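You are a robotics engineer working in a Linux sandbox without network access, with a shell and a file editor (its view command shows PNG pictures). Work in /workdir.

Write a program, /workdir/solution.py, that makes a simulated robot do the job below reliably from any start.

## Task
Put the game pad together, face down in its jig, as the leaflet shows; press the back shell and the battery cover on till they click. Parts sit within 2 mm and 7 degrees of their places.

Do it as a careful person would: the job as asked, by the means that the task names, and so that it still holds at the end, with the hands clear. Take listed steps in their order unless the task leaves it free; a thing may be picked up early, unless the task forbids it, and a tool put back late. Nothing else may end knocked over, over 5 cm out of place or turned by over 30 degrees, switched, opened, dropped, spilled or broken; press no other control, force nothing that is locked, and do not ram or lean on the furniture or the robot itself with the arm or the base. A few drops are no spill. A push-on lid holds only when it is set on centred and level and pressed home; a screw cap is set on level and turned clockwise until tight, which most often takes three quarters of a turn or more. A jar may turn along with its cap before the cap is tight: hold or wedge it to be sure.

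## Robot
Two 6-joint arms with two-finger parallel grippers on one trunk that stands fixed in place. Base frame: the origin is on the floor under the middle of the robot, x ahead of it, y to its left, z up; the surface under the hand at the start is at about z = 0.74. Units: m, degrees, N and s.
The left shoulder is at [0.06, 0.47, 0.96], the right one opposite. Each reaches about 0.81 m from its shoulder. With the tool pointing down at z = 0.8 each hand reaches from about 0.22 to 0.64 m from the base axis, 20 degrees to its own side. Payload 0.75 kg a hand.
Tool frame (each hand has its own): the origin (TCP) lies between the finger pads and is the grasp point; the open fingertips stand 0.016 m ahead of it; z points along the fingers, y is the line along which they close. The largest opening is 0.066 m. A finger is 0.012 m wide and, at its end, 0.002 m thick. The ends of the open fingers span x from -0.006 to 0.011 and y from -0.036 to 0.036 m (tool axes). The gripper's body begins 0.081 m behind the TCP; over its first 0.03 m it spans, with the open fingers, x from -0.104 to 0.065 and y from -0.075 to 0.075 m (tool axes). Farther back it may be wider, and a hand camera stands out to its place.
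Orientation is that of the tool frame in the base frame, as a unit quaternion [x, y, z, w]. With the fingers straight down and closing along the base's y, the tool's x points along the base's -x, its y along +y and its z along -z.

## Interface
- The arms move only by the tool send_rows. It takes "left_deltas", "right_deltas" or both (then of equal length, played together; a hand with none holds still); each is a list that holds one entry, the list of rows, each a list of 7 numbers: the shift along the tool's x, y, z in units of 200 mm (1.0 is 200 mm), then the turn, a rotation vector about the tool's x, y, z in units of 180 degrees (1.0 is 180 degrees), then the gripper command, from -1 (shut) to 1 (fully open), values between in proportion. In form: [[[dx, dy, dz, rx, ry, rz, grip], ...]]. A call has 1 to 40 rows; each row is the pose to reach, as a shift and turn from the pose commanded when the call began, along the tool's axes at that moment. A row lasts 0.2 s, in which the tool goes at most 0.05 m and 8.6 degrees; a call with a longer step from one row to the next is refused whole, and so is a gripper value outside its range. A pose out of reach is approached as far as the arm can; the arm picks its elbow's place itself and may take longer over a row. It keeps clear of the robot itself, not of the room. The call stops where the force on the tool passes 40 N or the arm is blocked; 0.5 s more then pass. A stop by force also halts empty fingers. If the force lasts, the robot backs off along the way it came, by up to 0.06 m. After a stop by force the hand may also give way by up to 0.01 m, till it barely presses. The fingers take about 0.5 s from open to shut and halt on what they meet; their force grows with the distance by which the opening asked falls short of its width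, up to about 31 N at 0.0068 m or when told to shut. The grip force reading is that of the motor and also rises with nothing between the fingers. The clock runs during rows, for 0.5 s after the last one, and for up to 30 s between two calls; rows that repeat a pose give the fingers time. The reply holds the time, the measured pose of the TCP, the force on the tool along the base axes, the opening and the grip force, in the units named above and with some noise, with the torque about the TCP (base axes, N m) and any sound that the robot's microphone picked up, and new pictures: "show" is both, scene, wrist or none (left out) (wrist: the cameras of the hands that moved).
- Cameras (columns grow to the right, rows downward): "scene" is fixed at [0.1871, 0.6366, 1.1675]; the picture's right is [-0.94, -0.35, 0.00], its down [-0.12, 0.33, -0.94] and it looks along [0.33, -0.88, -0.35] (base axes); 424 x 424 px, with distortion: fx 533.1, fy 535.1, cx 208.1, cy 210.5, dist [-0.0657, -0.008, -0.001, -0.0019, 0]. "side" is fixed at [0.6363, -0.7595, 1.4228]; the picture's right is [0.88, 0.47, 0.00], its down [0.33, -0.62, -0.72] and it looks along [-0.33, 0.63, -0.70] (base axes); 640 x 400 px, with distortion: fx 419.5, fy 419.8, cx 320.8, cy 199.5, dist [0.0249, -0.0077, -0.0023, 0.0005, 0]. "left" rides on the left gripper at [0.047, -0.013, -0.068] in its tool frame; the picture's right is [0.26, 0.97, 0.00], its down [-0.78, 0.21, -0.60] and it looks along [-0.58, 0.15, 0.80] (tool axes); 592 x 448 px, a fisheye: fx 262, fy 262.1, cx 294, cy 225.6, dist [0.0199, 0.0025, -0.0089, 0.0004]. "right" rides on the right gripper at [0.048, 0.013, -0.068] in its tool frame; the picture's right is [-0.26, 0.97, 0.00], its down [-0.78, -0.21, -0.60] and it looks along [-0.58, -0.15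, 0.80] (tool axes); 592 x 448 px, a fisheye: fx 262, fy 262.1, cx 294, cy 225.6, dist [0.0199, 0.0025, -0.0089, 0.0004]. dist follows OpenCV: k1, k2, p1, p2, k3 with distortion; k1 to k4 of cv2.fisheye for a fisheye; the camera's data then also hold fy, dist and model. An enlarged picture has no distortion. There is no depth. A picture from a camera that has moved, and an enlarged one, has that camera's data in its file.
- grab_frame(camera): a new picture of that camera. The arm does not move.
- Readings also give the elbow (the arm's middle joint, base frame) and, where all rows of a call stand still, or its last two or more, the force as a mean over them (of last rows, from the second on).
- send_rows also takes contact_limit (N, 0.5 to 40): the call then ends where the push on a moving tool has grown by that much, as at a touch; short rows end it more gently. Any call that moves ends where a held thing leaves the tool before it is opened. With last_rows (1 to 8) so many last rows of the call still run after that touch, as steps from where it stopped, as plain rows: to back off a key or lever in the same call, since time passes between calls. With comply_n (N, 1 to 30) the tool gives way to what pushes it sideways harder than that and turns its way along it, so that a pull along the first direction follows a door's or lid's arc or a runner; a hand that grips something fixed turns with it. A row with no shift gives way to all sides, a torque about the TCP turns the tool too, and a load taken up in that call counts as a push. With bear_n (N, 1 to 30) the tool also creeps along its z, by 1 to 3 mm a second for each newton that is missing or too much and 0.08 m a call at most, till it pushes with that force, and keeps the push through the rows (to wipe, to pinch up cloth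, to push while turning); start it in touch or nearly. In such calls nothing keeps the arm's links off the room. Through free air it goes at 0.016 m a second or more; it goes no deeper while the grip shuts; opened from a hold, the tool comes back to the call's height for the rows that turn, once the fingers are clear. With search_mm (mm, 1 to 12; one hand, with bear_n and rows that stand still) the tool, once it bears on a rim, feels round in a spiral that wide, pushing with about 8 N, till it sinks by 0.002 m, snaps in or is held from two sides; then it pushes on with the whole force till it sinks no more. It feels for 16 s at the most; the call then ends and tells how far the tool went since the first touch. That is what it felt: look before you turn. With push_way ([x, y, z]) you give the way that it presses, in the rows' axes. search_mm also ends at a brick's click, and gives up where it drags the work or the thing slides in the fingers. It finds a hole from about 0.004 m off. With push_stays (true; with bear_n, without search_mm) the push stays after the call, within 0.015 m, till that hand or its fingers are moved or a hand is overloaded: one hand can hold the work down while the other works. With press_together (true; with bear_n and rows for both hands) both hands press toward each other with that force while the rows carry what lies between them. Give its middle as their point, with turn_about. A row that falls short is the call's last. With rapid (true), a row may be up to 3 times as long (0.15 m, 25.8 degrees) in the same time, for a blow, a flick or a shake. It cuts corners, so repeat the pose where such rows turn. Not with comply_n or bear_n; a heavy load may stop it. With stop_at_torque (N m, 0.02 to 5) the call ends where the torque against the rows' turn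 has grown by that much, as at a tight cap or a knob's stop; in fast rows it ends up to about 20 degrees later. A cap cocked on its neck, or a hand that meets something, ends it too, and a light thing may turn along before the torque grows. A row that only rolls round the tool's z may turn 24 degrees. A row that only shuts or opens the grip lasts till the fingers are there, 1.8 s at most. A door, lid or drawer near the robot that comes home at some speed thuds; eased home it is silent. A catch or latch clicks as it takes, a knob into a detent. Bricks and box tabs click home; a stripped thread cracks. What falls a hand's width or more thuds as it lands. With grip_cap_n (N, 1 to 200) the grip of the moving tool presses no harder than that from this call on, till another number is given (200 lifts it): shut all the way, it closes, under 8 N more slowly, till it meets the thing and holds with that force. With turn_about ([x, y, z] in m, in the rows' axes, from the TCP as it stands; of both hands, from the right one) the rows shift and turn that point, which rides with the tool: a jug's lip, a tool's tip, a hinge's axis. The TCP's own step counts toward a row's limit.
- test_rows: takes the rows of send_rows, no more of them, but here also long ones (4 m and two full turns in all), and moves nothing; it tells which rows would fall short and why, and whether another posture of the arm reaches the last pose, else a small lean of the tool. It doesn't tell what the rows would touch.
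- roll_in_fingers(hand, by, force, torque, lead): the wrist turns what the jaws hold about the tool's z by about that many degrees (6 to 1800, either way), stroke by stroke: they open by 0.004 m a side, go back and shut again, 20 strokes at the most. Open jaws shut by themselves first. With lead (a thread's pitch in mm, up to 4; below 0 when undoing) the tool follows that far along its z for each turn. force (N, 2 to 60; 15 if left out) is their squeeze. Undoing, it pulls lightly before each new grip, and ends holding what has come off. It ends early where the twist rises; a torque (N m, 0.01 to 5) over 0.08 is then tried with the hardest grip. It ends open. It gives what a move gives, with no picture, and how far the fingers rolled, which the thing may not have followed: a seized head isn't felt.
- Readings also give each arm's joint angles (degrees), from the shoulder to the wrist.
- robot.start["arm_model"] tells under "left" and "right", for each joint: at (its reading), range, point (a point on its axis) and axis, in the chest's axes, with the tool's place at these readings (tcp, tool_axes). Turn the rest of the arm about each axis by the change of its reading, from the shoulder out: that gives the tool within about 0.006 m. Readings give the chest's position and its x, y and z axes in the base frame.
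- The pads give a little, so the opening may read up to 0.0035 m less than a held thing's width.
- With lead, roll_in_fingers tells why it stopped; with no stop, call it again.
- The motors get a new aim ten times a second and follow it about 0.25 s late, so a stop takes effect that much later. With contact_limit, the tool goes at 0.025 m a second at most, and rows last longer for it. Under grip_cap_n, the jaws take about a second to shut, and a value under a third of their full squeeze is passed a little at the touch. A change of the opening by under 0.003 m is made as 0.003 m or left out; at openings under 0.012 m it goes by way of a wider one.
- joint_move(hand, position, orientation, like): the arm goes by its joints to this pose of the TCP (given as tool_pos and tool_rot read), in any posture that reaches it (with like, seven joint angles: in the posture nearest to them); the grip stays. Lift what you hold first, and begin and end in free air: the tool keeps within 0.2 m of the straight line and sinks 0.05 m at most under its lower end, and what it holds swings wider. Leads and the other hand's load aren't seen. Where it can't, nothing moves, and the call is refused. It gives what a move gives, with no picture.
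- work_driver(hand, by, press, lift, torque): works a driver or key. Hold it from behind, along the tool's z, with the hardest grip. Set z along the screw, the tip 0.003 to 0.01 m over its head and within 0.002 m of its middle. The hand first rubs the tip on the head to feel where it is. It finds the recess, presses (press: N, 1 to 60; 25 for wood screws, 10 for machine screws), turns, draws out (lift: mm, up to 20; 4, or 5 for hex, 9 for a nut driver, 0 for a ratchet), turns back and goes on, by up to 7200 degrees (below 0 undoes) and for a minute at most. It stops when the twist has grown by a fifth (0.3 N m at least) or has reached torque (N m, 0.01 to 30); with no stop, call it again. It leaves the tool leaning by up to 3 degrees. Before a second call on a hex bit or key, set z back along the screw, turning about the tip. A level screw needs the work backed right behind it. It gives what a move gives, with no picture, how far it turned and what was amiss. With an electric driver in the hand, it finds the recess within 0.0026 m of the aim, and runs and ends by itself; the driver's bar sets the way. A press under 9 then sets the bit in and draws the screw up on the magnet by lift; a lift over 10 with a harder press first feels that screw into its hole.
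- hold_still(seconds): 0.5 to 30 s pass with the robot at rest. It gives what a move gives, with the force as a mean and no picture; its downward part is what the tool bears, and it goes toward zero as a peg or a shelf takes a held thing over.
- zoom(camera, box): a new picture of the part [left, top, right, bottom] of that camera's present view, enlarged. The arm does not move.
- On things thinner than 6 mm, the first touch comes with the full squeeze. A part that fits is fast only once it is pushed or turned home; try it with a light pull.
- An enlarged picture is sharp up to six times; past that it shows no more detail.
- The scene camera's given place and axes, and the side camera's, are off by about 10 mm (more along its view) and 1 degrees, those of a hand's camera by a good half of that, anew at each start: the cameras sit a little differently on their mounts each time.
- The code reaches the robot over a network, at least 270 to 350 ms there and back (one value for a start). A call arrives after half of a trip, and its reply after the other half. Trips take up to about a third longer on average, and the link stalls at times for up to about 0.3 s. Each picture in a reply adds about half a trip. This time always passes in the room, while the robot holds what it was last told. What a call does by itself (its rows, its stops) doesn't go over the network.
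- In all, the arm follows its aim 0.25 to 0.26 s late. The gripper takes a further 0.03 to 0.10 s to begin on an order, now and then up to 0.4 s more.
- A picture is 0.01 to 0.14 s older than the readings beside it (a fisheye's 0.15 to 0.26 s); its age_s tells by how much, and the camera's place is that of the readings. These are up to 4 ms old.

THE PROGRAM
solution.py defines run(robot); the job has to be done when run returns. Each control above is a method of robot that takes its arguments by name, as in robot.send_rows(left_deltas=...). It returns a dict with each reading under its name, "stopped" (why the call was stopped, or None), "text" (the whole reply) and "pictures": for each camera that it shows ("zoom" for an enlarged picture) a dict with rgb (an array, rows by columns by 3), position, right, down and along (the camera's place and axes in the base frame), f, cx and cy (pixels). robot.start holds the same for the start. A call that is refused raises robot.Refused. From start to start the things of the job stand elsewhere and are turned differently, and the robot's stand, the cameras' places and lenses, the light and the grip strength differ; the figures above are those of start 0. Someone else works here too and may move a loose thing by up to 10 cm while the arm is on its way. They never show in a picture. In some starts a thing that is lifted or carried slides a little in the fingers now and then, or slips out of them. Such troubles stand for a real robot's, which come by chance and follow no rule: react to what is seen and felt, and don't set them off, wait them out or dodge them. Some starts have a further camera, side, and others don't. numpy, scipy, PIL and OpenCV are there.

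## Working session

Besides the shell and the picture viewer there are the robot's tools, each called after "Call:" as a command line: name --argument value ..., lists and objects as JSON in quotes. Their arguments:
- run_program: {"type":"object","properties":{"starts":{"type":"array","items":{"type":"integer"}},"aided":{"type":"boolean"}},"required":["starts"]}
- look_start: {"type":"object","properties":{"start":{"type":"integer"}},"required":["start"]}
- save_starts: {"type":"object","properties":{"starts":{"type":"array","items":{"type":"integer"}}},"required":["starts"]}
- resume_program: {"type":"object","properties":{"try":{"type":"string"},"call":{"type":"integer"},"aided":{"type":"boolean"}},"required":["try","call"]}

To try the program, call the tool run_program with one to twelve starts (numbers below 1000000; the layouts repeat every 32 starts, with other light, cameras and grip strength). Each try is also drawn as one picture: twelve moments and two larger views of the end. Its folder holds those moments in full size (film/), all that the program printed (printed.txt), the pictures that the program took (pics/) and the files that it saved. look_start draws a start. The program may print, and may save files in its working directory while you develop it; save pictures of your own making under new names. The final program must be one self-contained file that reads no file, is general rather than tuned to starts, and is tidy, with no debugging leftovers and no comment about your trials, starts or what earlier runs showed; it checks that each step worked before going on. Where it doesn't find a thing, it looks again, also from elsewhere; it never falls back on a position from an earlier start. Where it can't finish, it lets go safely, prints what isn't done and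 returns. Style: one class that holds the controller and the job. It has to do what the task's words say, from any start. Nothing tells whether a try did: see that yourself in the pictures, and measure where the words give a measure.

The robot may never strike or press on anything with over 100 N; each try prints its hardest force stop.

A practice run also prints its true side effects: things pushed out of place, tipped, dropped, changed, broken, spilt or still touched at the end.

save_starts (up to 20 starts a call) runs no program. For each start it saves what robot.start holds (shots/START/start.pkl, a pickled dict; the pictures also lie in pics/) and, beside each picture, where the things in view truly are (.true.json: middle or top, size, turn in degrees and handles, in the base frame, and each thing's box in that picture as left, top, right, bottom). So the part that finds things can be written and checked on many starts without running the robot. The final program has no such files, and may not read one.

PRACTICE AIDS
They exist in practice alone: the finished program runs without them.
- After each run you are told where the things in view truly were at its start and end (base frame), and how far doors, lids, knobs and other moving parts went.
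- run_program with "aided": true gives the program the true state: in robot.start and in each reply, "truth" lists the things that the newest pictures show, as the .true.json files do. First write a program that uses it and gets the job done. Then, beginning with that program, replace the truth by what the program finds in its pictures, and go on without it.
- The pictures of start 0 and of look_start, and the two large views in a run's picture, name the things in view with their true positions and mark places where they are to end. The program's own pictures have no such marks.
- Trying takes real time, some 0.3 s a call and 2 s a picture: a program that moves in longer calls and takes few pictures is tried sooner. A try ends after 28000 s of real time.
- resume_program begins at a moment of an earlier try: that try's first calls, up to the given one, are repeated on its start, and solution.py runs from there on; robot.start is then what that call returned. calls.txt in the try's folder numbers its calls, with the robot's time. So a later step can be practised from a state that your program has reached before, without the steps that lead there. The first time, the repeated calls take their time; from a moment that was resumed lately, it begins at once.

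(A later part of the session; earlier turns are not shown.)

```bash
cd /workdir && sed -n 1341,1725p core.py
```

```text
        """Tell which way up the cover lies: with its open side up, it shows many more edges."""
        if not result.fair or TOPPLED < lean(result.pose) < 180 - TOPPLED:
            return result
        flipped = self.sight(view, part, result.pose @ postures(part.shape)[-1], spread(1.5, 1.5, 1, 0.4, 2))
        closed, opened = sorted((result, flipped), key=lambda side: lean(side.pose))
        return opened if opened.good and opened.support > 1.28 * closed.support or not closed.fair else closed

    def examine(self, part, task, visits):
        """Go to a part that was seen from afar and find its exact pose. Returns whether it is there.

        A doubtful match calls for a look from another side. Each further look asks a little less,
        except where the part lies on a shell of its own colour.
        """
        plan = self.plan(part, task) if lean(part.pose) < TOPPLED and not visits else None
        if plan:
            arm, hand = plan.arm, part.pose @ plan.grip.approach
        else:
            arm, hand = self.easiest_hand(part.pose[:3, 3], 10, self.arms)
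        for looks in (visits, visits + 1):
            if not np.isfinite(self.strain(arm, hand, LEEWAY)):
                break
            result = self.look_closely(arm, hand, part)
            taken = any(other.colour == part.colour and norm((other.pose - result.pose)[:3, 3]) < 5
                        for other in [self.shell, *self.fitted])
            if taken or not result.fair or surface(part.shape, result.pose)[:, 2].min() < self.table - 4:
                break
            part.pose = result.pose
            allowance = 0 if self.on_shell(part, part.pose) else 0.04 * looks
            if result.match > max(GOOD_MATCH - allowance, FAIR_MATCH + 0.09 * (not part.plausible)):
                return True
            arm, hand = self.easiest_hand(part.pose[:3, 3], 30 if lean(hand) > 160 else 0, self.arms)
        return False

    def candidates(self, kind):
        """Where a part of that kind may lie, the likeliest first. It looks round ever more widely."""
        known = [part for part in self.parts if part.kind == kind]
        doubtful = [part for part in known[:1] if self.on_shell(part, part.pose)]
        yield from known[len(doubtful):1]
        yield from self.unknown_parts([self.look_down(self.busy)], [kind])[:2] + doubtful
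        for shift in VIEW_SHIFTS:
            for arm in sorted(self.arms, key=lambda arm: arm is not self.busy):
                self.clear_way(arm)
                yield from self.unknown_parts(self.overviews(arm, shift), [kind])[:3]
            yield from known[1:]
            known = []

    def locate(self, task):
        """Find a loose part for the step, and put it first among the known ones."""
        tried = []
        for part in self.candidates(task.kind):
            self.forget(part)
            visits = sum(norm(part.pose[:2, 3] - place) < 10 for place in tried)
            tried.append(part.pose[:2, 3])
            with suppress(Unreachable):
                if visits < 3 and self.examine(part, task, visits):
                    self.parts = [part] + [other for other in self.parts
                                           if not self.overlap(part, other) and not self.on_shell(other, other.pose)]
                    return part
        raise RuntimeError(f'no {task.kind} is to be found')

    def forget(self, part):
        self.parts = [other for other in self.parts if other is not part]

    def look_down(self, arm):
        """Rise from where the hand is and take a wide picture."""
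        arm.grip = FULL_OPENING
        self.travel(arm, self.easiest_hand((*self.hand_pose(arm)[:2, 3], self.table + 130), 5, [arm])[1], 130)
        return self.photograph(arm)

    # ------------------------------------------------------------------------ handling

    def clear_way(self, arm):
        self.busy = arm
        for other in self.arms:
            if other is not arm and other.side * self.hand_pose(other)[1, 3] < 300:
                self.park(other)

    def align(self, arm, goal, points, across, upright):
        """Nudge the hand until the points that ride with it are where the goal pose has them."""
        carried = apply(inv(goal), points)
        for attempt in range(8):
            errors = apply(self.hand_pose(arm), carried) - points
            slack = 1 + attempt / 7
            if abs(errors[:, 2].mean()) > upright * slack:
                self.creep(arm, goal, points.mean(0), [SHOULDER, *WRIST], touching=attempt > 2)
            elif norm(errors[:, :2], axis=1).max() > across * slack:
                self.creep(arm, goal, points.mean(0), WRIST)
            else:
                break

    def pick_up(self, part, plan):
        """Grip the part and lift it. Returns whether it is in the hand."""
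        arm, grip = plan.arm, plan.grip
        self.clear_way(arm)
        arm.grip = min(grip.span + PICK_GAP, FULL_OPENING)
        goal = part.pose @ grip.approach
        self.travel(arm, flat(z=surface(part.shape, part.pose)[:, 2].max() + 4 - lowest_tip(goal)) @ goal)
        doubt = spread(1.5, 1.5, 1, 0.4, 3.5 if part.kind == 'direction key' else 1.5)
        view = self.close_up(arm, part, 6)
        result = self.sight(view, part, part.pose, doubt)
        if not (result.fair or result.tone > 0.95 and result.match > 0.55):
            other = self.search_pose(view, part)
            part.pose = other.pose if other.fair else part.pose
            return False
        part.pose = result.pose
        goal = part.pose @ grip.approach
        self.move(arm, goal, pace=4)
        self.align(arm, goal, goal[None, :3, 3], 1.0, 0.9)
        if grip.level == 0:
            self.creep(arm, flat(z=-1.5) @ goal, goal[:3, 3] - (0, 0, 1.5), [SHOULDER, *WRIST], touching=True)
        arm.held, arm.width = inv(self.hand_pose(arm)) @ goal @ inv(grip.hand), grip.width
        arm.held[1, 3] = inv(grip.hand)[1, 3]
        self.set_grip(arm, 0, grip_cap_n=grip.force)
        self.clicked = False
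        self.move(arm, flat(z=15) @ self.hand_pose(arm), pace=6)
        return self.sight_held(arm, part) is not None

    def carry(self, arm, part, goal):
        """Take the held part to a hand pose, low over what lies between, so that it would not fall far."""
        here = self.hand_pose(arm)
        hands = np.array([here, *self.line(arm, here, goal, 22)])
        ground = cv2.dilate(self.ground_map(part).clip(6).astype(np.float32), disc(20))
        grid = np.mgrid[-0.5:0.5:7j, -0.5:0.5:3j, 0:1:2j].reshape(3, -1).T * part.shape.size
        lifts = self.needed_lift(ground, hands, arm.width, arm.width, apply(arm.held, grid))
        heights = np.minimum(hands[:, 2, 3] + lifts + 12, self.table + CROSSING)
        hands[:, 2, 3] = ndimage.uniform_filter1d(ndimage.maximum_filter1d(heights, 3), 3)
        try:
            self.move(arm, *hands, goal)
        except Unreachable:
            self.travel(arm, goal)

    def release(self, arm, part=None):
        """Let go and rise. The fingers open as widely as the room allows, so as not to drag the part up."""
        hand, heights = self.hand_pose(arm), self.height_map(part, 2)
        limit = max(self.needed_lift(self.height_map(part, 0), hand, arm.width, arm.width), -1) + 0.1
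        opening, widest = (min(arm.width + gap, FULL_OPENING) for gap in (RELEASE_GAP, 3.5 * RELEASE_GAP))
        while opening < widest and self.needed_lift(heights, hand, opening + 1, opening + 1) < limit:
            opening += 1
        arm.grip = min(opening, widest)
        self.send(arm, [arm.aim] * 4)
        self.move(arm, flat(z=22) @ self.hand_pose(arm), pace=6)

    def laying_pose(self, arm, part, place):
        """The hand pose that lays the held part there, pivoted only as far as the arm and the table require."""
        pivots = np.arange(-40, 45, 10)
        hands = np.array([place @ inv(arm.held) @ step((0, 0, 0, 0, angle, 0)) for angle in np.radians(pivots)])
        hands[:, 2, 3] += [self.table - surface(part.shape, hand @ arm.held)[:, 2].min() for hand in hands]
        lifts = self.needed_lift(self.height_map(part, 0), hands, arm.width, arm.width).clip(0)
        best = np.argmin(self.strain(arm, hands, LEEWAY).clip(0, 250) / 10 + lifts + np.abs(pivots) / 2)
        return flat(z=lifts[best]) @ hands[best]

    def lay_down(self, arm, part, place):
        """Lay the held part on the table, unless it is lost on the way."""
        self.carry(arm, part, flat(z=8) @ self.laying_pose(arm, part, place))
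        if self.sight_held(arm, part) is None and arm.opening < 6:
            return
        self.move(arm, flat(z=-0.5) @ self.laying_pose(arm, part, place), pace=3, touching=True)
        part.pose = place
        self.release(arm, part)

    def put_back(self, arm, part):
        """Lay down what the hand still holds. If it has lost the part, suppose that to lie below it."""
        if arm.grip > 0:
            return
        self.send(arm, [arm.aim] * 4)
        if arm.opening > 6:
            places = self.spare_places(part)
            hands = places @ inv(arm.held)
            costs = (self.strain(arm, hands, LEEWAY - 2) + self.crowding(part, hands, arm.width, RELEASE_GAP, 20)
                     + norm(places[:, :3, 3] - part.pose[:3, 3], axis=1) / 100)
            self.lay_down(arm, part, places[costs.argmin()])
        if arm.grip == 0:
            part.pose[2, 3] = self.table + np.median(self.ground_map(part)[self.footprint(surface(part.shape, part.pose))])

    def insert(self, arm, part, task):
        """Carry the held part to its seat and probe till it engages. Returns the seat if it has."""
        ends = np.array([(side * 0.4 * part.shape.size[0], 0, 0) for side in (1, -1)])
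        seat, drift = None, np.zeros(2)
        for attempt in range(10):
            if seat is None:
                seat = self.best_seat(arm, part, task)
                if seat is None:
                    return None
                self.carry(arm, part, flat(z=task.entry + 7) @ self.base_of(task).pose @ seat @ inv(arm.held))
            view = self.sight_held(arm, part, 20)
            if view is None:
                return None
            target = self.sight_base(view, task) @ seat
            goal = target @ inv(arm.held)
            opened = min(arm.width + RELEASE_GAP, FULL_OPENING)
            tight, roomy = (self.needed_lift(self.height_map(part, margin), goal, arm.width, opened) for margin in (0, 2))
            lift = max(0, tight, min(roomy, task.entry - 3))
            if lift > task.entry - 2 or not np.isfinite(self.strain(arm, goal, LEEWAY)):
                seat = None
                continue
            mouth, probe = flat(z=task.entry + 2), flat(z=max(lift, task.entry - 3))
            if norm(difference(self.hand_pose(arm), goal)[3:]) > np.radians(1.5):
                self.move(arm, flat(z=task.entry + 5) @ goal, pace=5)
            self.align(arm, mouth @ goal, apply(mouth @ target, ends), 0.55, 1.0)
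            stir = 2.3 + 0.2 * attempt if attempt else 0    # a wide spiral could lever the game pad out of the jig
            self.creep(arm, probe @ goal, (probe @ target)[:3, 3], [SHOULDER, *WRIST], True, stir, drift)
            *aside, height = (self.hand_pose(arm) @ arm.held - target)[:3, 3]
            drift = np.clip(drift + np.multiply(aside, 0.7 if attempt else 1.3), -3, 3)
            if height < task.entry - 1.2:
                if height > lift + 1.5:
                    self.move(arm, flat(z=lift + 0.3) @ goal, pace=2, touching=True)
                self.sight_held(arm, part)
                if apply(inv(target) @ part.pose, ends)[:, 2].max() < task.entry - 1:
                    return seat
            self.move(arm, flat(z=task.entry + 6) @ goal, pace=5)

    def press(self, spot, force=None, shift=(0, 0)):
        """Press on a spot with shut fingers: lightly, or with a force that lasts through a shift.

        The shoulder is the softest joint, so the force is upright when the aim swings round the shoulder.
        """
        arm, hand = self.easiest_hand(spot, 0, self.arms)
        hand = hand @ flat(-3 * min(1, (180 - lean(hand)) / 10))
        hand = flat(z=spot[2] - lowest_tip(hand)) @ hand
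        self.clear_way(arm)
        arm.grip = 0
        self.travel(arm, flat(z=8) @ hand)
        over = flat(z=2.5) @ hand
        self.align(arm, over, over[None, :3, 3], 1.2, 1.2)
        if force:
            outward = (spot - arm.shoulder) / norm(spot - arm.shoulder)
            way = outward * outward[2] - (0, 0, 1)
            places = np.linspace((0, 0), shift, int(norm(shift) / 3) + 1)
            aims = [arm.aim] * 15 + [flat(*place) @ arm.aim for place in places]
            self.send(arm, aims, bear_n=force, push_way=(way / norm(way) @ arm.aim[:3, :3]).tolist())
            self.take_aim(arm)
        else:
            self.creep(arm, flat(z=-3) @ hand, hand[:3, 3] - (0, 0, 3), [SHOULDER, *WRIST], touching=True)
        self.move(arm, flat(z=22) @ self.hand_pose(arm), pace=10, touching=True)
        arm.grip = FULL_OPENING
        self.move(arm, flat(z=28) @ hand)

    def slide_clear(self, part):
        """Slide a part that leans on something, is hemmed in or lies far off onto free table. Returns whether it did."""
        on_jig = self.map_value(self.height_map(part, 0), part.pose[:3, 3]) > 10
        if on_jig or lean(part.pose) > TOPPLED or surface(part.shape, part.pose)[:, 2].min() > self.table + 6:
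            return False
        inward = min(((arm.shoulder - part.pose[:3, 3])[:2] for arm in self.arms), key=norm)
        downhill = part.pose[:2, 2] / max(norm(part.pose[:2, 2]), 0.15)
        wanted = 30 * downhill + inward * max(0, 1 - 620 / norm(inward))
        shifts = np.array([shift for shift in product(range(-70, 75, 5), repeat=2) if norm(shift) < 72])
        rims = apply(part.pose, self.corners(part.shape, 0))[:, :2]
        rims = np.linspace(rims, np.roll(rims, 1, axis=0), 12).reshape(-1, 2) + shifts[:, None]
        cramped = (15 - self.map_value(self.free_room(part), rims)).clip(0)
        shift = shifts[np.argmin(norm(shifts - wanted, axis=1) + 3 * cramped.max(1) + 10 * cramped.mean(1))]
        if norm(shift) < 10:
            return False
        spots = apply(part.pose, np.array(PRESS_SPOTS[KINDS[part.kind][0]], float))
        self.press(spots[np.argmax(spots[:, :2] @ shift)], 4, shift)
        part.pose = flat(*part.pose[:2, 3] + shift, self.table, yaw_of(part.pose))
        return True

    def seating(self, part, task, seat):
        """Look at a part that was let go. Returns its pose relative to the seat, or None if it is not there."""
        view = self.close_up(self.busy, part, 20)
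        target = self.sight_base(view, task) @ seat
        result, other = (self.sight(view, part, guess, spread(0.7, 0.7, 0.8, 2, 1.5)) for guess in (target, part.pose))
        if (other.good, other.support) > (result.good, result.support + 4):
            result = other
        offset = inv(target) @ result.pose
        if result.fair and norm(offset[:2, 3]) < 2.5:
            part.pose = result.pose
            return offset

    def settle(self, part, task, seat):
        """Check that the part that was let go lies in its seat, and press it home. Returns whether it is in."""
        spots = np.array(PRESS_SPOTS[KINDS[part.kind][0]], float)
        for attempt in range(6):
            offset = self.seating(part, task, seat)
            if offset is None or not task.clicks and norm(offset[:2, 3]) > 1.5 and lean(offset) > 6 and attempt:
                return False
            rises = (apply(offset, spots) - spots)[:, 2]
            latched = self.clicked or not task.clicks
            if latched and rises.max() < 1.3 + 0.3 * attempt and lean(offset) < 5 + 0.7 * attempt:
                return True
            spot = spots[0 if not latched and rises.max() < rises[0] + 1 else rises.argmax()]
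            self.press(apply(part.pose, spot), None if latched else min(22 + 3 * attempt, 30))
        return False

    def bring(self, part, task):
        """Take the part one stage toward its seat. Returns the seat if the part was let go in it."""
        plan = self.plan(part, task)
        stuck = plan is None or self.misses >= (1 if lean(part.pose) > 8 else 2)
        with suppress(Unreachable, self.robot.Refused):
            if stuck and self.slide_clear(part):
                self.misses = 0
                return None
        if plan is None:
            self.forget(part)
            return None
        self.misses += 1
        with suppress(Unreachable, self.robot.Refused):
            if self.pick_up(part, plan):
                self.misses = 0
                if plan.spare is not None:
                    self.lay_down(plan.arm, part, plan.spare)
                elif (seat := self.insert(plan.arm, part, task)) is not None:
                    self.release(plan.arm, part)
                    return seat
        self.put_back(plan.arm, part)

    def taken_seat(self, part, task):
        """The seat in which the part lies already, or None."""
        for seat in self.seats(task):
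            offset = difference(self.base_of(task).pose @ seat, part.pose)
            if norm(offset[:2]) < 3.5 and offset[2] < task.entry - 1 and norm(offset[3:]) < np.radians(9):
                return seat

    def review(self):
        """Look whether a finger has levered out a button beside the newest part. Such a one counts as loose again."""
        *earlier, newest = self.fitted
        for part in earlier:
            if part.shape is SHAPES['button'] is newest.shape:
                result = self.sight(self.close_up(self.busy, part, 10), part, part.pose, spread(0.7, 0.7, 0.8, 2, 1.5))
                if np.isfinite(result.support) and not (result.good and norm((result.pose - part.pose)[:3, 3]) < 3):
                    self.fitted = [other for other in self.fitted if other is not part]
                    self.parts.insert(0, part)

    def lies_flat(self):
        """Look whether the closed game pad lies flat in the jig, and not with a side or an end on the jig's rim."""
        case, doubt = self.base_of(STEPS[-1]), spread(0.7, 0.7, 0.7, 0.2, 0.25)
        self.travel(self.busy, self.viewpoints(self.busy)[0])
        view = self.close_up(self.busy, case, 8)
        level = self.sight(view, case, case.pose, doubt)
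        perched = max(self.sight(view, case, self.shell.pose @ perch(*side) @ case.task.seat, doubt).support
                      for side in product((-1, 0, 1), repeat=2) if any(side))
        return perched < max(level.support, 0) * (1.3 if (level.pose - case.pose)[2, 3] < 1.4 else 1) + 25

    def open_steps(self):
        return [task for task in STEPS if not any(part.task is task for part in self.fitted)]

    def install(self, task):
        """Do one step of the leaflet."""
        seat, handled = None, False
        for _ in range(20):
            with suppress(Unreachable, self.robot.Refused):
                part = self.locate(task)
                seat = self.taken_seat(part, task) if seat is None else None
                if seat is None:
                    seat, handled = self.bring(part, task), True
                if seat is not None and self.settle(part, task, seat):
                    self.forget(part)
                    part.pose, part.task = self.base_of(task).pose @ seat, task
                    self.fitted.append(part)
                    if handled:
                        self.review()
                    return
        raise RuntimeError(f'the {task.kind} cannot be brought into its place')

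    def withdraw(self, arm):
        """Let go of what the hand still holds, close above the ground, and take the hand clear."""
        with suppress(Unreachable, self.robot.Refused):
            if arm.grip == 0 and arm.opening > 6:
                hand = self.hand_pose(arm)
                lift = self.needed_lift(self.ground_map(None), hand, arm.width, arm.width)
                self.move(arm, flat(z=min(0, lift + 10)) @ hand, pace=6, touching=True)
                self.release(arm)
        with suppress(Unreachable, self.robot.Refused):
            arm.grip = FULL_OPENING
            self.park(arm)

    def assemble(self):
        """Do the whole job, or as much of it as can be done."""
        try:
            self.prepare()
            for _ in range(3 * len(STEPS)):
                for task in self.open_steps()[:1]:
                    self.install(task)
            if not self.open_steps() and not self.lies_flat():
                print('The game pad rests on the rim of its jig, not flat in it.')
        except (RuntimeError, self.robot.Refused) as trouble:
            print(f'Stopped, as {trouble}.')
        missing = ', '.join(task.kind for task in self.open_steps())
        print(f'Not fitted: {missing}.' if missing else 'The game pad is assembled.')
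        for arm in self.arms:
            self.withdraw(arm)


def run(robot):
    GamePadAssembler(robot).assemble()
```

```bash
cd /workdir && sed -n '/===== step 9\|===== .* back/,$p' runs/080_start603/log.txt | cut -c1-190 | head -120
```

```text
 693.5 ===== 9 back shell call 290
 693.5 INSTALL 9
 693.5 PLAN back shell [576.6 -217.8 741.0 y-74.2 t0.0] right c23.1 w58 l6 tilt30 off [12. -0.] 
 701.7   mv l [310. 330. 931.] err [-1.34  0.24  0.27] [ 0.31  0.09 -0.07] F [-1.4, 0.2, -1.1] rch 340
 708.6   mv r [ 580. -229.  821.] err [ 0.61 -0.09 -1.29] [-0.05  0.1  -0.13] F [-7.8, -1.2, -2.2] rch 568
 708.6 fit213 v96 back shell m0.95 t1.00 d [-0.99  1.13 -0.95] [-0.   -0.15  0.04]
 708.6 fit214 v96 back shell m0.95 t1.00 d [-0.96  1.13 -0.93] [ 0.01 -0.22  0.04]
 708.6 fit215 v96 back shell m0.46 t0.65 d [-4.13  1.5   0.35] [ 0.71 -0.71 -1.27]
 708.6 fit216 v96 back shell m0.95 t1.00 d [ 0.97 -1.13 -0.95] [-0.02  0.21  0.03]
 708.6 fit217 v96 back shell m0.47 t0.65 d [ 4.04 -1.4   0.39] [-0.61  0.57 -0.99]
 708.6 SEARCH_POSE True [577.4 -216.6 740.1 y105.8 t0.2] 0.95 734
 708.6 EXAMINE True [577.4 -216.5 740.0 y-74.2 t0.2]
 708.6 PLAN back shell [577.4 -216.5 740.0 y-74.2 t0.2] right c23.2 w58 l6 tilt30 off [12. -0.] 
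 713.0   mv r [ 581. -228.  765.] err [0.29 0.86 0.2 ] [ 0.01 -0.03 -0.03] F [-12.1, -3.2, 0.0] rch 567
 713.0 fit218 v97 back shell m0.34 t0.20 d [ 0.13 -0.04 -0.14] [-0.04 -0.11  0.06]
 713.0 fit219 v97 back shell m0.43 t0.25 d [0.46 2.51 0.3 ] [ 0.7   0.08 -3.64]
 713.0 fit220 v97 back shell m0.43 t0.41 d [1.82 0.13 0.03] [-0.38 -0.27  1.86]
 713.0 fit221 v97 back shell m0.43 t0.25 d [-0.39 -2.48  0.35] [-0.77 -0.16 -3.61]
 713.0 fit222 v97 back shell m0.42 t0.41 d [-1.66 -0.57 -0.2 ] [0.27 0.63 1.3 ]
 713.0 SEARCH_POSE False [579.9 -216.3 741.3 y-77.8 t0.7] 0.43 -119
 713.0 PICK_UP False
 713.0 PLAN back shell [577.4 -216.5 740.0 y-74.2 t0.2] right c23.2 w58 l6 tilt30 off [12. -0.] 
 717.6   mv r [ 581. -228.  820.] err [-0.54 -0.15 -3.2 ] [-0.17  0.14 -0.09] F [-2.3, -0.4, -2.9] rch 568
 717.6 fit223 v98 back shell m0.38 t0.19 d [0.05 2.04 0.33] [-0.02 -0.02 -1.32]
 717.6 fit224 v98 back shell m0.39 t0.19 d [0.06 1.85 0.3 ] [-0.28  0.39 -1.04]
 717.6 fit225 v98 back shell m0.41 t0.32 d [ 0.86 -1.    0.87] [-0.25 -1.94 -2.7 ]
 717.6 fit226 v98 back shell m0.39 t0.19 d [-0.05 -1.81  0.36] [ 0.27 -0.32 -1.04]
 717.6 fit227 v98 back shell m0.41 t0.33 d [-3.23  2.17  0.25] [ 0.69 -0.19 -8.87]
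 717.6 SEARCH_POSE False [579.2 -216.1 741.3 y-75.2 t0.5] 0.39 -175
 717.6 EXAMINE False [577.4 -216.5 740.0 y-74.2 t0.2]
 725.2   mv r [ 580. -228.  871.] err [ 0.03 -0.07 -0.69] [-0.03 -0.02  0.06] F [-4.9, -1.5, -3.3] rch 531
 725.2 UNKNOWN_PARTS back she[ 615 -169  741]1.2
 725.2 PLAN none back shell [614.5 -169.4 741.0 y-76.6 t0.0]
 729.6   mv r [ 615. -169.  812.] err [ 0.29  0.13 -0.88] [ 0.02  0.17 -0.13] F [4.6, 1.9, -1.6] rch 525
 729.6 fit228 v100 back shell m0.90 t1.00 d [ 0.12  1.66 -1.2 ] [-0.02  0.07  0.1 ]
 729.6 fit229 v100 back shell m0.88 t1.00 d [ 0.13  1.66 -1.21] [-0.04  0.11  0.12]
 729.6 fit230 v100 back shell m0.64 t0.68 d [2.39 0.07 0.46] [-0.08  2.58  0.2 ]
 729.6 fit231 v100 back shell m0.89 t1.00 d [-0.13 -1.63 -1.18] [ 0.09 -0.11  0.13]
 729.6 fit232 v100 back shell m0.65 t0.68 d [-2.39 -0.13  0.44] [ 0.03 -2.63  0.28]
 729.6 fit233 v100 back shell m0.89 t1.00 d [-0.   -0.1  -0.14] [-0.07  0.01 -0.01]
 729.6 fit234 v100 back shell m0.74 t0.86 d [0.52 0.3  0.38] [ 0.28  0.65 -0.44]
 729.6 fit235 v100 back shell m0.73 t0.72 d [-0.03 -1.89 -0.27] [-3.24  0.09  0.29]
 729.6 fit236 v100 back shell m0.89 t1.00 d [-0.01 -0.07 -6.1 ] [-0.04  0.01 -0.01]
 729.6 fit237 v100 back shell m0.89 t1.00 d [-0.   -0.11 -0.1 ] [-17.2   -0.01   0.  ]
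 729.6 fit238 v100 back shell m0.88 t1.00 d [ 0.02 -0.11 -0.15] [-0.1  -6.26 -0.02]
 729.6 fit239 v100 back shell m0.88 t1.00 d [-0.03 -0.13 -0.17] [ -0.13   0.   -11.77]
 729.6 fit240 v100 back shell m0.78 t0.85 d [ 0.44 -0.74 -1.14] [-0.56 -0.92  0.38]
 729.6 fit241 v100 back shell m0.65 t0.75 d [-0.05  2.31 -0.34] [2.1  0.02 0.  ]
 729.6 fit242 v100 back shell m0.88 t1.00 d [-0.01 -0.13  5.81] [-0.08  0.03 -0.02]
 729.6 fit243 v100 back shell m0.88 t0.80 d [-0.08  0.84 -0.88] [10.28 -0.17  0.27]
 729.6 fit244 v100 back shell m0.88 t1.00 d [-0.01 -0.11 -0.14] [-0.11  6.27 -0.  ]
 729.6 fit245 v100 back shell m0.88 t1.00 d [ 0.01 -0.11 -0.15] [-0.09 -0.02 11.76]
 729.6 fit246 v100 back shell m0.89 t1.00 d [ 0.   -0.03 -0.04] [-0.01 -0.01 -0.  ]
 729.6 fit247 v100 back shell m0.74 t0.85 d [0.25 0.24 0.34] [ 0.19  0.18 -0.14]
 729.6 fit248 v100 back shell m0.72 t0.72 d [-0.03 -1.86 -0.22] [-3.2   0.05  0.3 ]
 729.6 fit249 v100 back shell m0.88 t1.00 d [ 0.01  0.   -6.  ] [-0.03 -0.   -0.  ]
 729.6 fit250 v100 back shell m0.88 t1.00 d [ 0.01 -0.02 -0.02] [-17.2    0.01  -0.02]
 729.6 fit251 v100 back shell m0.89 t1.00 d [ 0.   -0.03 -0.04] [-0.03 -6.27 -0.02]
 729.6 fit252 v100 back shell m0.88 t1.00 d [-0.01 -0.04 -0.05] [ -0.06   0.01 -11.77]
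 729.6 fit253 v100 back shell m0.78 t0.85 d [ 0.43 -0.72 -1.08] [-0.54 -1.    0.45]
 729.6 fit254 v100 back shell m0.66 t0.74 d [-0.62  2.23 -0.57] [ 2.85 -0.22 -3.93]
 729.6 fit255 v100 back shell m0.89 t1.00 d [ 0.   -0.06  5.94] [-0.09  0.01 -0.  ]
 729.6 fit256 v100 back shell m0.88 t1.00 d [ 0.01 -0.03 -0.07] [17.08  0.01  0.  ]
 729.6 fit257 v100 back shell m0.88 t1.00 d [-0.01 -0.04 -0.06] [-0.06  6.25  0.02]
 729.6 fit258 v100 back shell m0.89 t1.00 d [ 0.01 -0.03 -0.04] [-0.03  0.   11.78]
 729.6 SEARCH_POSE True [616.2 -169.1 739.7 y103.5 t0.1] 0.89 646
 729.6 EXAMINE True [616.2 -169.1 739.8 y-76.5 t0.1]
 729.6 PLAN none back shell [616.2 -169.1 739.8 y-76.5 t0.1]
 743.1   mv r [ 630. -216.  764.] err [0.45 0.12 0.26] [-0.21  0.01  0.11] F [5.4, 2.3, -1.9] rch 533
 745.4   cr 4 [-0.61  0.27  0.39] [-0.28  0.22  0.05] 
 750.1 BEAR 4 [17.7, 7.0, 6.0] None [ 623.95 -218.09  756.38] aim [ 2.53  0.6  23.11]
 753.6   mv r [ 624. -218.  779.] err [-0.41 -0.44 -0.23] [-0.08  0.15  0.17] F [10.6, 3.8, -0.9] rch 519
 755.3   mv r [ 630. -216.  784.] err [-1.33  0.13  0.7 ] [-0.23  0.   -0.1 ] F [-2.1, -0.6, -0.5] rch 532
 755.3 PRESS right 4
 755.3 SLIDE_CLEAR True [606.2 -174.1 741.0 y-76.5 t0.0]
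 755.3 PLAN none back shell [606.2 -174.1 741.0 y-76.5 t0.0]
 758.6   mv r [ 606. -174.  812.] err [-0.78 -0.17  0.65] [ 0.02 -0.17  0.06] F [-7.0, -2.9, -1.2] rch 530
 758.6 fit259 v101 back shell m0.88 t1.00 d [-1.71  4.62 -1.29] [-0.04  0.02 -0.63]
 758.6 fit260 v101 back shell m0.88 t1.00 d [-1.7   4.6  -1.28] [-0.12  0.03 -0.63]
 758.6 fit261 v101 back shell m0.57 t0.65 d [-0.1  -0.01  0.17] [ 0.01 -0.97  0.38]
 758.6 fit262 v101 back shell m0.88 t1.00 d [ 1.69 -4.61 -1.3 ] [ 0.09 -0.03 -0.63]
 758.6 fit263 v101 back shell m0.60 t0.65 d [0.01 0.28 0.33] [-0.36  1.12  0.11]
 758.6 fit264 v101 back shell m0.88 t1.00 d [-0.    0.13 -0.19] [ 0.1  -0.    0.02]
 758.6 fit265 v101 back shell m0.72 t0.85 d [-0.37  0.79 -1.15] [0.72 1.05 0.53]
 758.6 fit266 v101 back shell m0.72 t0.76 d [ 0.1  -3.41 -0.43] [-3.39  0.18 -0.48]
 758.6 fit267 v101 back shell m0.88 t1.00 d [-0.01  0.11 -6.15] [0.11 0.02 0.02]
 758.6 fit268 v101 back shell m0.86 t1.00 d [ 0.01  0.12 -0.3 ] [-16.92   0.01   0.01]
 758.6 fit269 v101 back shell m0.87 t1.00 d [ 0.03  0.18 -0.23] [ 0.2  -6.27  0.02]
 758.6 fit270 v101 back shell m0.86 t1.00 d [ 0.02  0.14 -0.18] [  0.16  -0.01 -11.76]
 758.6 fit271 v101 back shell m0.73 t0.85 d [-1.07  0.26 -0.27] [0.54 1.33 0.64]
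 758.6 fit272 v101 back shell m0.74 t0.72 d [-0.02  1.7  -0.21] [ 3.47  0.03 -0.15]
 758.6 fit273 v101 back shell m0.87 t1.00 d [-0.    0.19  5.73] [0.24 0.   0.02]
 758.6 fit274 v101 back shell m0.87 t1.00 d [ 0.    0.14 -0.11] [17.21  0.    0.01]
 758.6 fit275 v101 back shell m0.87 t1.00 d [-0.01  0.15 -0.21] [0.14 6.28 0.01]
 758.6 fit276 v101 back shell m0.87 t1.00 d [-0.03  0.16 -0.2 ] [ 0.19  0.01 11.77]
 758.6 fit277 v101 back shell m0.88 t1.00 d [ 0.    0.03 -0.02] [ 0.1   0.01 -0.02]
 758.6 fit278 v101 back shell m0.74 t0.85 d [-0.37  0.7  -1.03] [0.67 1.24 0.66]
 758.6 fit279 v101 back shell m0.68 t0.76 d [ 0.07 -3.37 -0.24] [-3.01  0.16 -0.34]
 758.6 fit280 v101 back shell m0.87 t1.00 d [ 0.01 -0.03 -5.94] [-0.    0.01 -0.01]
 758.6 fit281 v101 back shell m0.86 t1.00 d [ 0.01  0.04 -0.06] [-17.02   0.03   0.  ]
 758.6 fit282 v101 back shell m0.87 t1.00 d [ 0.    0.01 -0.03] [ 0.02 -6.3  -0.02]
 758.6 fit283 v101 back shell m0.87 t1.00 d [ 0.    0.03 -0.03] [  0.11  -0.01 -11.77]
 758.6 fit284 v101 back shell m0.74 t0.85 d [-1.06  0.19 -0.14] [0.5  1.36 0.63]
 758.6 fit285 v101 back shell m0.72 t0.72 d [-0.03  1.52 -0.01] [ 3.28  0.03 -0.26]
 758.6 fit286 v101 back shell m0.87 t1.00 d [0.01 0.06 5.91] [0.09 0.03 0.01]
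 758.6 fit287 v101 back shell m0.87 t1.00 d [ 0.   -0.02  0.01] [17.14  0.02 -0.01]
 758.6 fit288 v101 back shell m0.88 t1.00 d [-0.01  0.02 -0.04] [ 0.06  6.27 -0.01]
 758.6 fit289 v101 back shell m0.87 t1.00 d [-0.    0.02 -0.  ] [ 0.09 -0.   11.75]
 758.6 SEARCH_POSE True [610.4 -171.3 739.5 y-77.1 t0.0] 0.88 627
 758.6 EXAMINE True [610.3 -171.4 739.7 y-77.1 t0.0]
 758.6 PLAN none back shell [610.3 -171.4 739.7 y-77.1 t0.0]
 758.6 SLIDE_CLEAR False [610.3 -171.4 739.7 y-77.1 t0.0]
 771.2   mv r [ 605. -174.  871.] err [-0.28 -0.78 -1.97] [-0.26  0.27  0.06] F [-0.8, -0.8, -2.5] rch 539
 771.2 UNKNOWN_PARTS back she[ 610 -171  741]1.0
 771.2 PLAN none back shell [609.8 -171.2 741.0 y-77.2 t0.0]
 774.9   mv r [ 610. -171.  812.] err [-0.7   0.75  0.29] [-0.09  0.1   0.15] F [7.6, 4.9, 0.1] rch 536
 774.9 fit290 v103 back shell m0.89 t1.00 d [-0.15  0.61 -1.08] [-0.01  0.04  0.04]
 774.9 fit291 v103 back shell m0.88 t1.00 d [-0.16  0.6  -1.08] [-0.07  0.09  0.01]
 774.9 fit292 v103 back shell m0.61 t0.66 d [2.87 0.37 0.23] [0.6  1.63 0.61]
 774.9 fit293 v103 back shell m0.89 t1.00 d [ 0.16 -0.6  -1.09] [ 0.04 -0.07  0.01]
```

```bash
cd /workdir && sed -n '/===== .* cover/,$p' runs/080_start615/log.txt | cut -c1-190 | head -110
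```

```text
 780.4 ===== 11 cover call 339
 780.4 INSTALL 11
 780.4 PLAN cover [526.7 -194.8 740.6 y87.4 t0.0] right c2.4 w50 l5 tilt25 off [-0. -3.] 
 788.7   mv r [ 529. -195.  795.] err [ 0.14 -0.48  0.57] [0.11 0.05 0.51] F [4.5, 2.1, -0.7] rch 471
 788.7 fit214 v104 cover m1.00 t1.00 d [ 0.22 -0.26  0.05] [ 0.22  0.04 -0.03]
 788.7 fit215 v104 cover m0.82 t1.00 d [ 0.02 -0.18  0.69] [-0.13  0.02 -0.11]
 788.7 EXAMINE True [527.0 -194.6 740.7 y87.4 t0.2]
 788.7 PLAN cover [527.0 -194.6 740.7 y87.4 t0.2] right c2.4 w50 l5 tilt25 off [-0. -3.] 
 792.1   mv r [ 530. -195.  759.] err [-1.62 -0.46 -1.66] [0.14 0.49 0.05] F [-3.9, -3.6, -2.2] rch 471
 792.1 fit216 v105 cover m1.00 t1.00 d [ 0.31  0.23 -0.21] [-0.14 -0.05 -0.01]
 795.1   mv r [ 529. -194.  748.] err [ 0.07 -0.59 -0.42] [0.15 0.02 0.21] F [-1.8, -2.4, -0.2] rch 470
 796.8 SET_GRIP 0 -> 50.1 9.6
 799.0   mv r [ 529. -194.  762.] err [-0.11  0.1  -0.12] [-0.09 -0.01 -0.1 ] F [1.9, 2.8, -0.8] rch 470
 799.0 fit217 v106 cover m0.99 t1.00 d [-0.03 -1.08  0.49] [-0.2   0.14  0.01]
 799.0 HELD True 50.1 chg [-1.17 -0.   -0.    0.12 -0.2  -0.07] [138.2 52.4 15.2 y178.5 t0.0]
 799.0 PICK_UP True
 799.0 BEST_SEAT [0.0 0.0 13.7 y0.0 t0.0]
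 804.0   mv r [479. -55. 791.] err [-0.76 -0.19  0.38] [0.06 0.06 0.21] F [-0.3, 0.4, -0.4] rch 530
 804.0 fit218 v107 cover m1.00 t1.00 d [ 0.02  0.07 -0.05] [ 0.12  0.03 -0.05]
 804.0 HELD True 50.1 chg [0.07 0.02 0.02 0.05 0.12 0.04] [0.2 -0.8 44.5 y179.7 t0.2]
 804.0 fit219 v107 back shell m0.97 t1.00 d [-0.94  0.11 -0.11] [0.06 0.16 0.14]
 807.4   cr 4 [0.3  0.38 0.82] [0.3  0.03 0.12] 
 809.6 PROBE 4 [0.89 1.04 2.56] [ 0.12 -0.13 -0.  ] 
 811.5   mv r [479. -56. 790.] err [-1.27 -0.32 -1.4 ] [-0.12  0.14  0.08] F [0.6, 2.5, -1.5] rch 528
 811.5 fit220 v108 cover m1.00 t1.00 d [ 0.03  0.11 -0.  ] [ 1.08 -0.22 -0.05]
 811.5 HELD True 50.1 chg [ 0.01  0.01  0.03 -0.17  1.09  0.14] [1.2 -1.5 41.7 y-179.9 t1.3]
 811.5 fit221 v108 back shell m0.72 t0.97 d [-0.34  1.09 -0.01] [-0.01  0.04  0.03]
 814.5   cr 4 [-0.13 -0.56  0.48] [-0.35  1.45  0.44] 
 824.9 PROBE 4 [1.25 0.39 1.19] [-0.49  1.39  0.15] stir2.5 [1.16 1.35]
 826.7   mv r [478. -56. 780.] err [1.46 0.33 2.25] [-0.1  -0.19 -0.05] F [6.1, 8.3, 1.4] rch 527
 826.7 fit222 v109 cover m0.96 t1.00 d [ 0.07 -1.04  1.23] [ 1.06 -0.75  0.03]
 826.7 HELD True 49.9 chg [-1.56 -0.01 -0.57 -0.69  1.06  0.3 ] [-0.1 1.4 36.8 y-179.9 t1.2]
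 829.5   mv r [478. -56. 790.] err [-1.2  -0.66 -1.82] [0.12 0.32 0.09] F [-2.8, -4.9, -2.3] rch 527
 829.5 fit223 v110 cover m0.99 t1.00 d [ 0.01  0.07 -0.06] [ 0.09 -0.04  0.03]
 829.5 HELD True 49.9 chg [ 0.08  0.01  0.03 -0.05  0.09 -0.01] [0.9 -1.3 42.5 y179.9 t1.6]
 829.5 fit224 v110 back shell m0.76 t1.00 d [-0.26 -0.65  0.64] [0.17 0.04 0.1 ]
 832.6   cr 4 [-0.15  0.59 -0.13] [-0.79  0.94  0.36] 
 841.4 PROBE 4 [-0.95 -0.96  1.46] [-0.21  1.55 -0.06] stir2.6999999999999997 [2.04 1.62]
 843.2   mv r [479. -56. 781.] err [0.27 0.27 1.02] [-0.05 -0.14  0.03] F [-5.0, -6.9, 0.6] rch 528
 843.2 fit225 v111 cover m0.99 t1.00 d [ 0.12 -0.08  1.14] [-0.06 -0.38 -0.18]
 843.2 HELD True 49.9 chg [-0.59  0.07 -0.98 -0.26 -0.05  0.34] [-0.2 1.0 37.0 y179.9 t0.4]
 846.1   mv r [479. -56. 790.] err [ 0.6   0.45 -0.13] [ 0.03 -0.22  0.07] F [4.9, 6.5, -0.2] rch 528
 846.1 fit226 v112 cover m1.00 t1.00 d [-0.14 -0.11 -0.17] [-0.03 -0.17  0.28]
 846.1 HELD True 49.9 chg [-0.01 -0.15  0.21 -0.28 -0.04 -0.17] [-0.2 1.5 44.7 y-179.9 t0.5]
 846.1 fit227 v112 back shell m0.77 t0.99 d [ 0.4  -0.51 -0.28] [-0.01 -0.    0.01]
 849.5   cr 4 [-0.36  0.14 -0.31] [-0.52  0.4   0.39] 
 864.8 PROBE 4 [ 0.25 -0.03  1.8 ] [-0.23  0.32  0.32] stir2.9 [1.37 0.95]
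 867.0   mv r [478. -55. 788.] err [1.63 0.8  1.96] [-0.13 -0.31  0.16] F [4.6, 4.6, -0.8] rch 530
 867.0 fit228 v113 cover m1.00 t1.00 d [0.07 0.31 1.09] [-0.41 -0.18  0.2 ]
 867.0 HELD True 50.1 chg [-0.2   0.03 -1.13 -0.25 -0.41 -0.09] [-1.3 1.8 46.0 y-179.9 t0.8]
 867.0 fit229 v113 back shell m0.81 t0.95 d [ 0.41  0.83 -0.47] [-0.   -0.    0.22]
 870.7   cr 4 [ 0.14 -0.03  1.31] [-0.04  0.12  0.09] 
 872.3   cr 4 [0.57 1.5  1.14] [-0.42  0.04  0.02] 
 874.2   cr 3 [0.12 0.04 1.43] [-0.01  0.18 -0.02] 
 875.8 PROBE 4 [0.48 0.29 0.02] [-0.09  0.2   0.2 ] 
 891.2 PROBE 4 [1.08 0.16 2.89] [0.09 0.2  0.09] stir3.0999999999999996 [1.55 0.93]
 893.0   mv r [477. -55. 786.] err [-0.3   0.14 -2.18] [0.07 0.04 0.  ] F [6.9, 8.8, -2.4] rch 530
 893.0 fit230 v114 cover m0.99 t1.00 d [-0.13 -0.14  0.76] [-0.92  0.85  0.06]
 893.0 HELD True 49.9 chg [-0.43 -0.1  -0.65  0.73 -0.93 -0.41] [-0.4 -1.0 41.3 y-179.8 t1.3]
 893.0 fit231 v114 back shell m0.76 t1.00 d [ 0.34 -0.45 -0.06] [-0.03 -0.09 -0.15]
 896.0   cr 4 [-0.7   0.18 -0.32] [ 0.79 -1.12 -0.46] 
 897.7   cr 3 [-0.09  0.59 -0.06] [ 0.67 -1.31 -0.4 ] 
 913.1 PROBE 4 [0.17 0.34 3.27] [ 0.9  -1.25 -0.33] stir3.3 [2.3  1.04]
 914.9   mv r [478. -55. 786.] err [-1.67 -0.96 -0.85] [ 0.28 -0.03 -0.13] F [-2.9, -4.6, -0.7] rch 530
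 914.9 fit232 v115 cover m0.98 t1.00 d [-0.06 -0.33 -0.41] [-0.49 -0.01 -0.09]
 914.9 HELD True 50.1 chg [-0.1  -0.05  0.5   0.03 -0.48  0.09] [0.7 -0.9 41.9 y179.8 t0.6]
 914.9 fit233 v115 back shell m0.81 t1.00 d [-0.04 -0.12 -0.23] [ 0.01 -0.11 -0.03]
 918.0   cr 4 [ 0.32  1.26 -0.26] [-0.07 -0.91  0.03] 
 919.6   cr 3 [ 0.25 -0.06  0.28] [ 0.32 -0.94  0.02] 
 935.0 PROBE 4 [0.68 0.23 2.7 ] [ 0.36 -0.95 -0.09] stir3.5 [2.42 1.28]
 936.8   mv r [478. -55. 786.] err [-0.5   0.37 -0.38] [ 0.05 -0.2   0.18] F [2.2, 1.9, -1.9] rch 531
 936.8 fit234 v116 cover m0.99 t1.00 d [0.1  0.49 0.5 ] [ 1.19 -0.17  0.16]
 936.8 HELD True 50.1 chg [ 0.19  0.08 -0.63 -0.22  1.19 -0.09] [-0.4 -0.9 43.1 y179.9 t1.0]
 936.8 fit235 v116 back shell m0.84 t1.00 d [-0.03 -0.66 -0.09] [ 0.11 -0.26 -0.24]
 939.9   cr 4 [-0.06  0.62  0.1 ] [-0.06  0.4  -0.08] 
 955.2 PROBE 4 [0.05 0.37 2.86] [ 0.26  0.61 -0.07] stir3.7 [2.9  1.44]
 957.0   mv r [479. -55. 786.] err [-1.03  0.22 -1.65] [-0.02  0.26 -0.05] F [0.4, 1.1, -2.3] rch 530
 957.0 fit236 v117 cover m1.00 t1.00 d [0.08 0.14 0.22] [-0.31  0.02  0.  ]
 957.0 HELD True 50.1 chg [ 0.04  0.08 -0.27  0.01 -0.31 -0.01] [-0.2 -0.5 41.7 y179.8 t0.2]
 957.0 fit237 v117 back shell m0.79 t1.00 d [ 0.49  0.26 -0.01] [-0.03  0.07  0.28]
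 960.0   cr 4 [-0.18 -0.62 -1.23] [-0.03  0.22  0.02] 
 961.6   cr 4 [0.85 1.06 0.37] [-0.54 -0.02  0.01] 
 963.3   cr 3 [-0.03 -0.65 -0.1 ] [-0.1   0.23  0.15] 
 978.9 PROBE 4 [ 0.34 -0.21  2.97] [0.02 0.45 0.2 ] stir3.9 [2.93 1.7 ]
 980.7   mv r [478. -55. 786.] err [ 0.2   0.04 -1.08] [-0.1   0.14  0.1 ] F [7.2, 10.3, -1.1] rch 530
 980.7 fit238 v118 cover m1.00 t1.00 d [-0.09 -0.12 -0.04] [-0.23 -0.2   0.2 ]
 980.7 HELD True 50.1 chg [-0.09 -0.09  0.08 -0.27 -0.23 -0.08] [-0.5 0.0 42.1 y-179.6 t0.3]
 980.7 fit239 v118 back shell m0.82 t1.00 d [-0.14 -0.11  0.28] [ 0.11 -0.22 -0.02]
 983.5   cr 4 [0.41 0.07 0.47] [-0.12 -0.31  0.33] 
 998.9 PROBE 4 [0.18 0.28 2.48] [-0.03  0.07 -0.01] stir4.1 [3.   1.55]
1000.7   mv r [478. -55. 786.] err [-1.22  0.37 -2.15] [ 0.08  0.23 -0.12] F [5.5, 7.3, -2.4] rch 531
1000.7 INSERT False
1006.7   mv r [391. -20. 751.] err [0.06 0.93 1.06] [ 0.1  -0.03 -0.06] F [1.5, 3.9, -1.4] rch 477
1006.7 fit240 v119 cover m0.99 t1.00 d [0.15 0.09 0.47] [ 1.15 -0.11 -0.28]
1006.7 HELD True 50.1 chg [-0.15  0.14 -0.44  0.03  1.16  0.27] [-34.8 -88.0 10.2 y-149.3 t1.1]
1010.0   mv r [391. -20. 743.] err [1.42 0.25 0.71] [ 0.15 -0.1   0.14] F [2.5, 4.0, -1.9] rch 474
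1014.5   mv r [393. -20. 766.] err [-0.71 -0.12  0.07] [-0.11  0.05 -0.15] F [0.4, 2.1, -0.7] rch 473
1014.5 RELEASE gap 8.0 tip 0.8 opening 58.0
1014.5 LAY_DOWN
1014.5 PLAN cover [390.0 -20.0 740.6 y120.0 t0.0] right c2.3 w50 l5 tilt25 off [-0. -3.] 
1016.9   mv r [392. -19. 795.] err [-0.96 -1.23 -1.18] [0.25 0.39 0.04] F [3.3, 4.4, -1.2] rch 479
1016.9 fit241 v120 cover m1.00 t1.00 d [-0.44 -0.97 -0.36] [ 0.18  0.06 -0.15]
1016.9 fit242 v120 cover m0.86 t1.00 d [ 0.01 -0.16  0.68] [-0.11 -0.   -0.05]
1016.9 EXAMINE True [391.1 -19.9 740.2 y119.9 t0.2]
1016.9 PLAN cover [391.1 -19.9 740.2 y119.9 t0.2] right c2.3 w50 l5 tilt25 off [-0. -3.] 
1020.4   mv r [393. -19. 758.] err [ 0.29 -0.71  1.31] [ 0.2  -0.07  0.1 ] F [-0.8, -3.0, 0.1] rch 479
1020.4 fit243 v121 cover m0.99 t1.00 d [-0.33  0.11 -0.39] [-0.17  0.11 -0.07]
1023.5   mv r [393. -19. 747.] err [-0.37  0.03 -0.52] [-0.07  0.16 -0.04] F [-0.1, -1.2, -1.4] rch 479
1025.1 SET_GRIP 0 -> 50.1 9.4
1027.3   mv r [394. -19. 762.] err [ 0.81 -0.35  0.42] [ 0.13 -0.22  0.01] F [-1.2, -2.9, -2.5] rch 478
```

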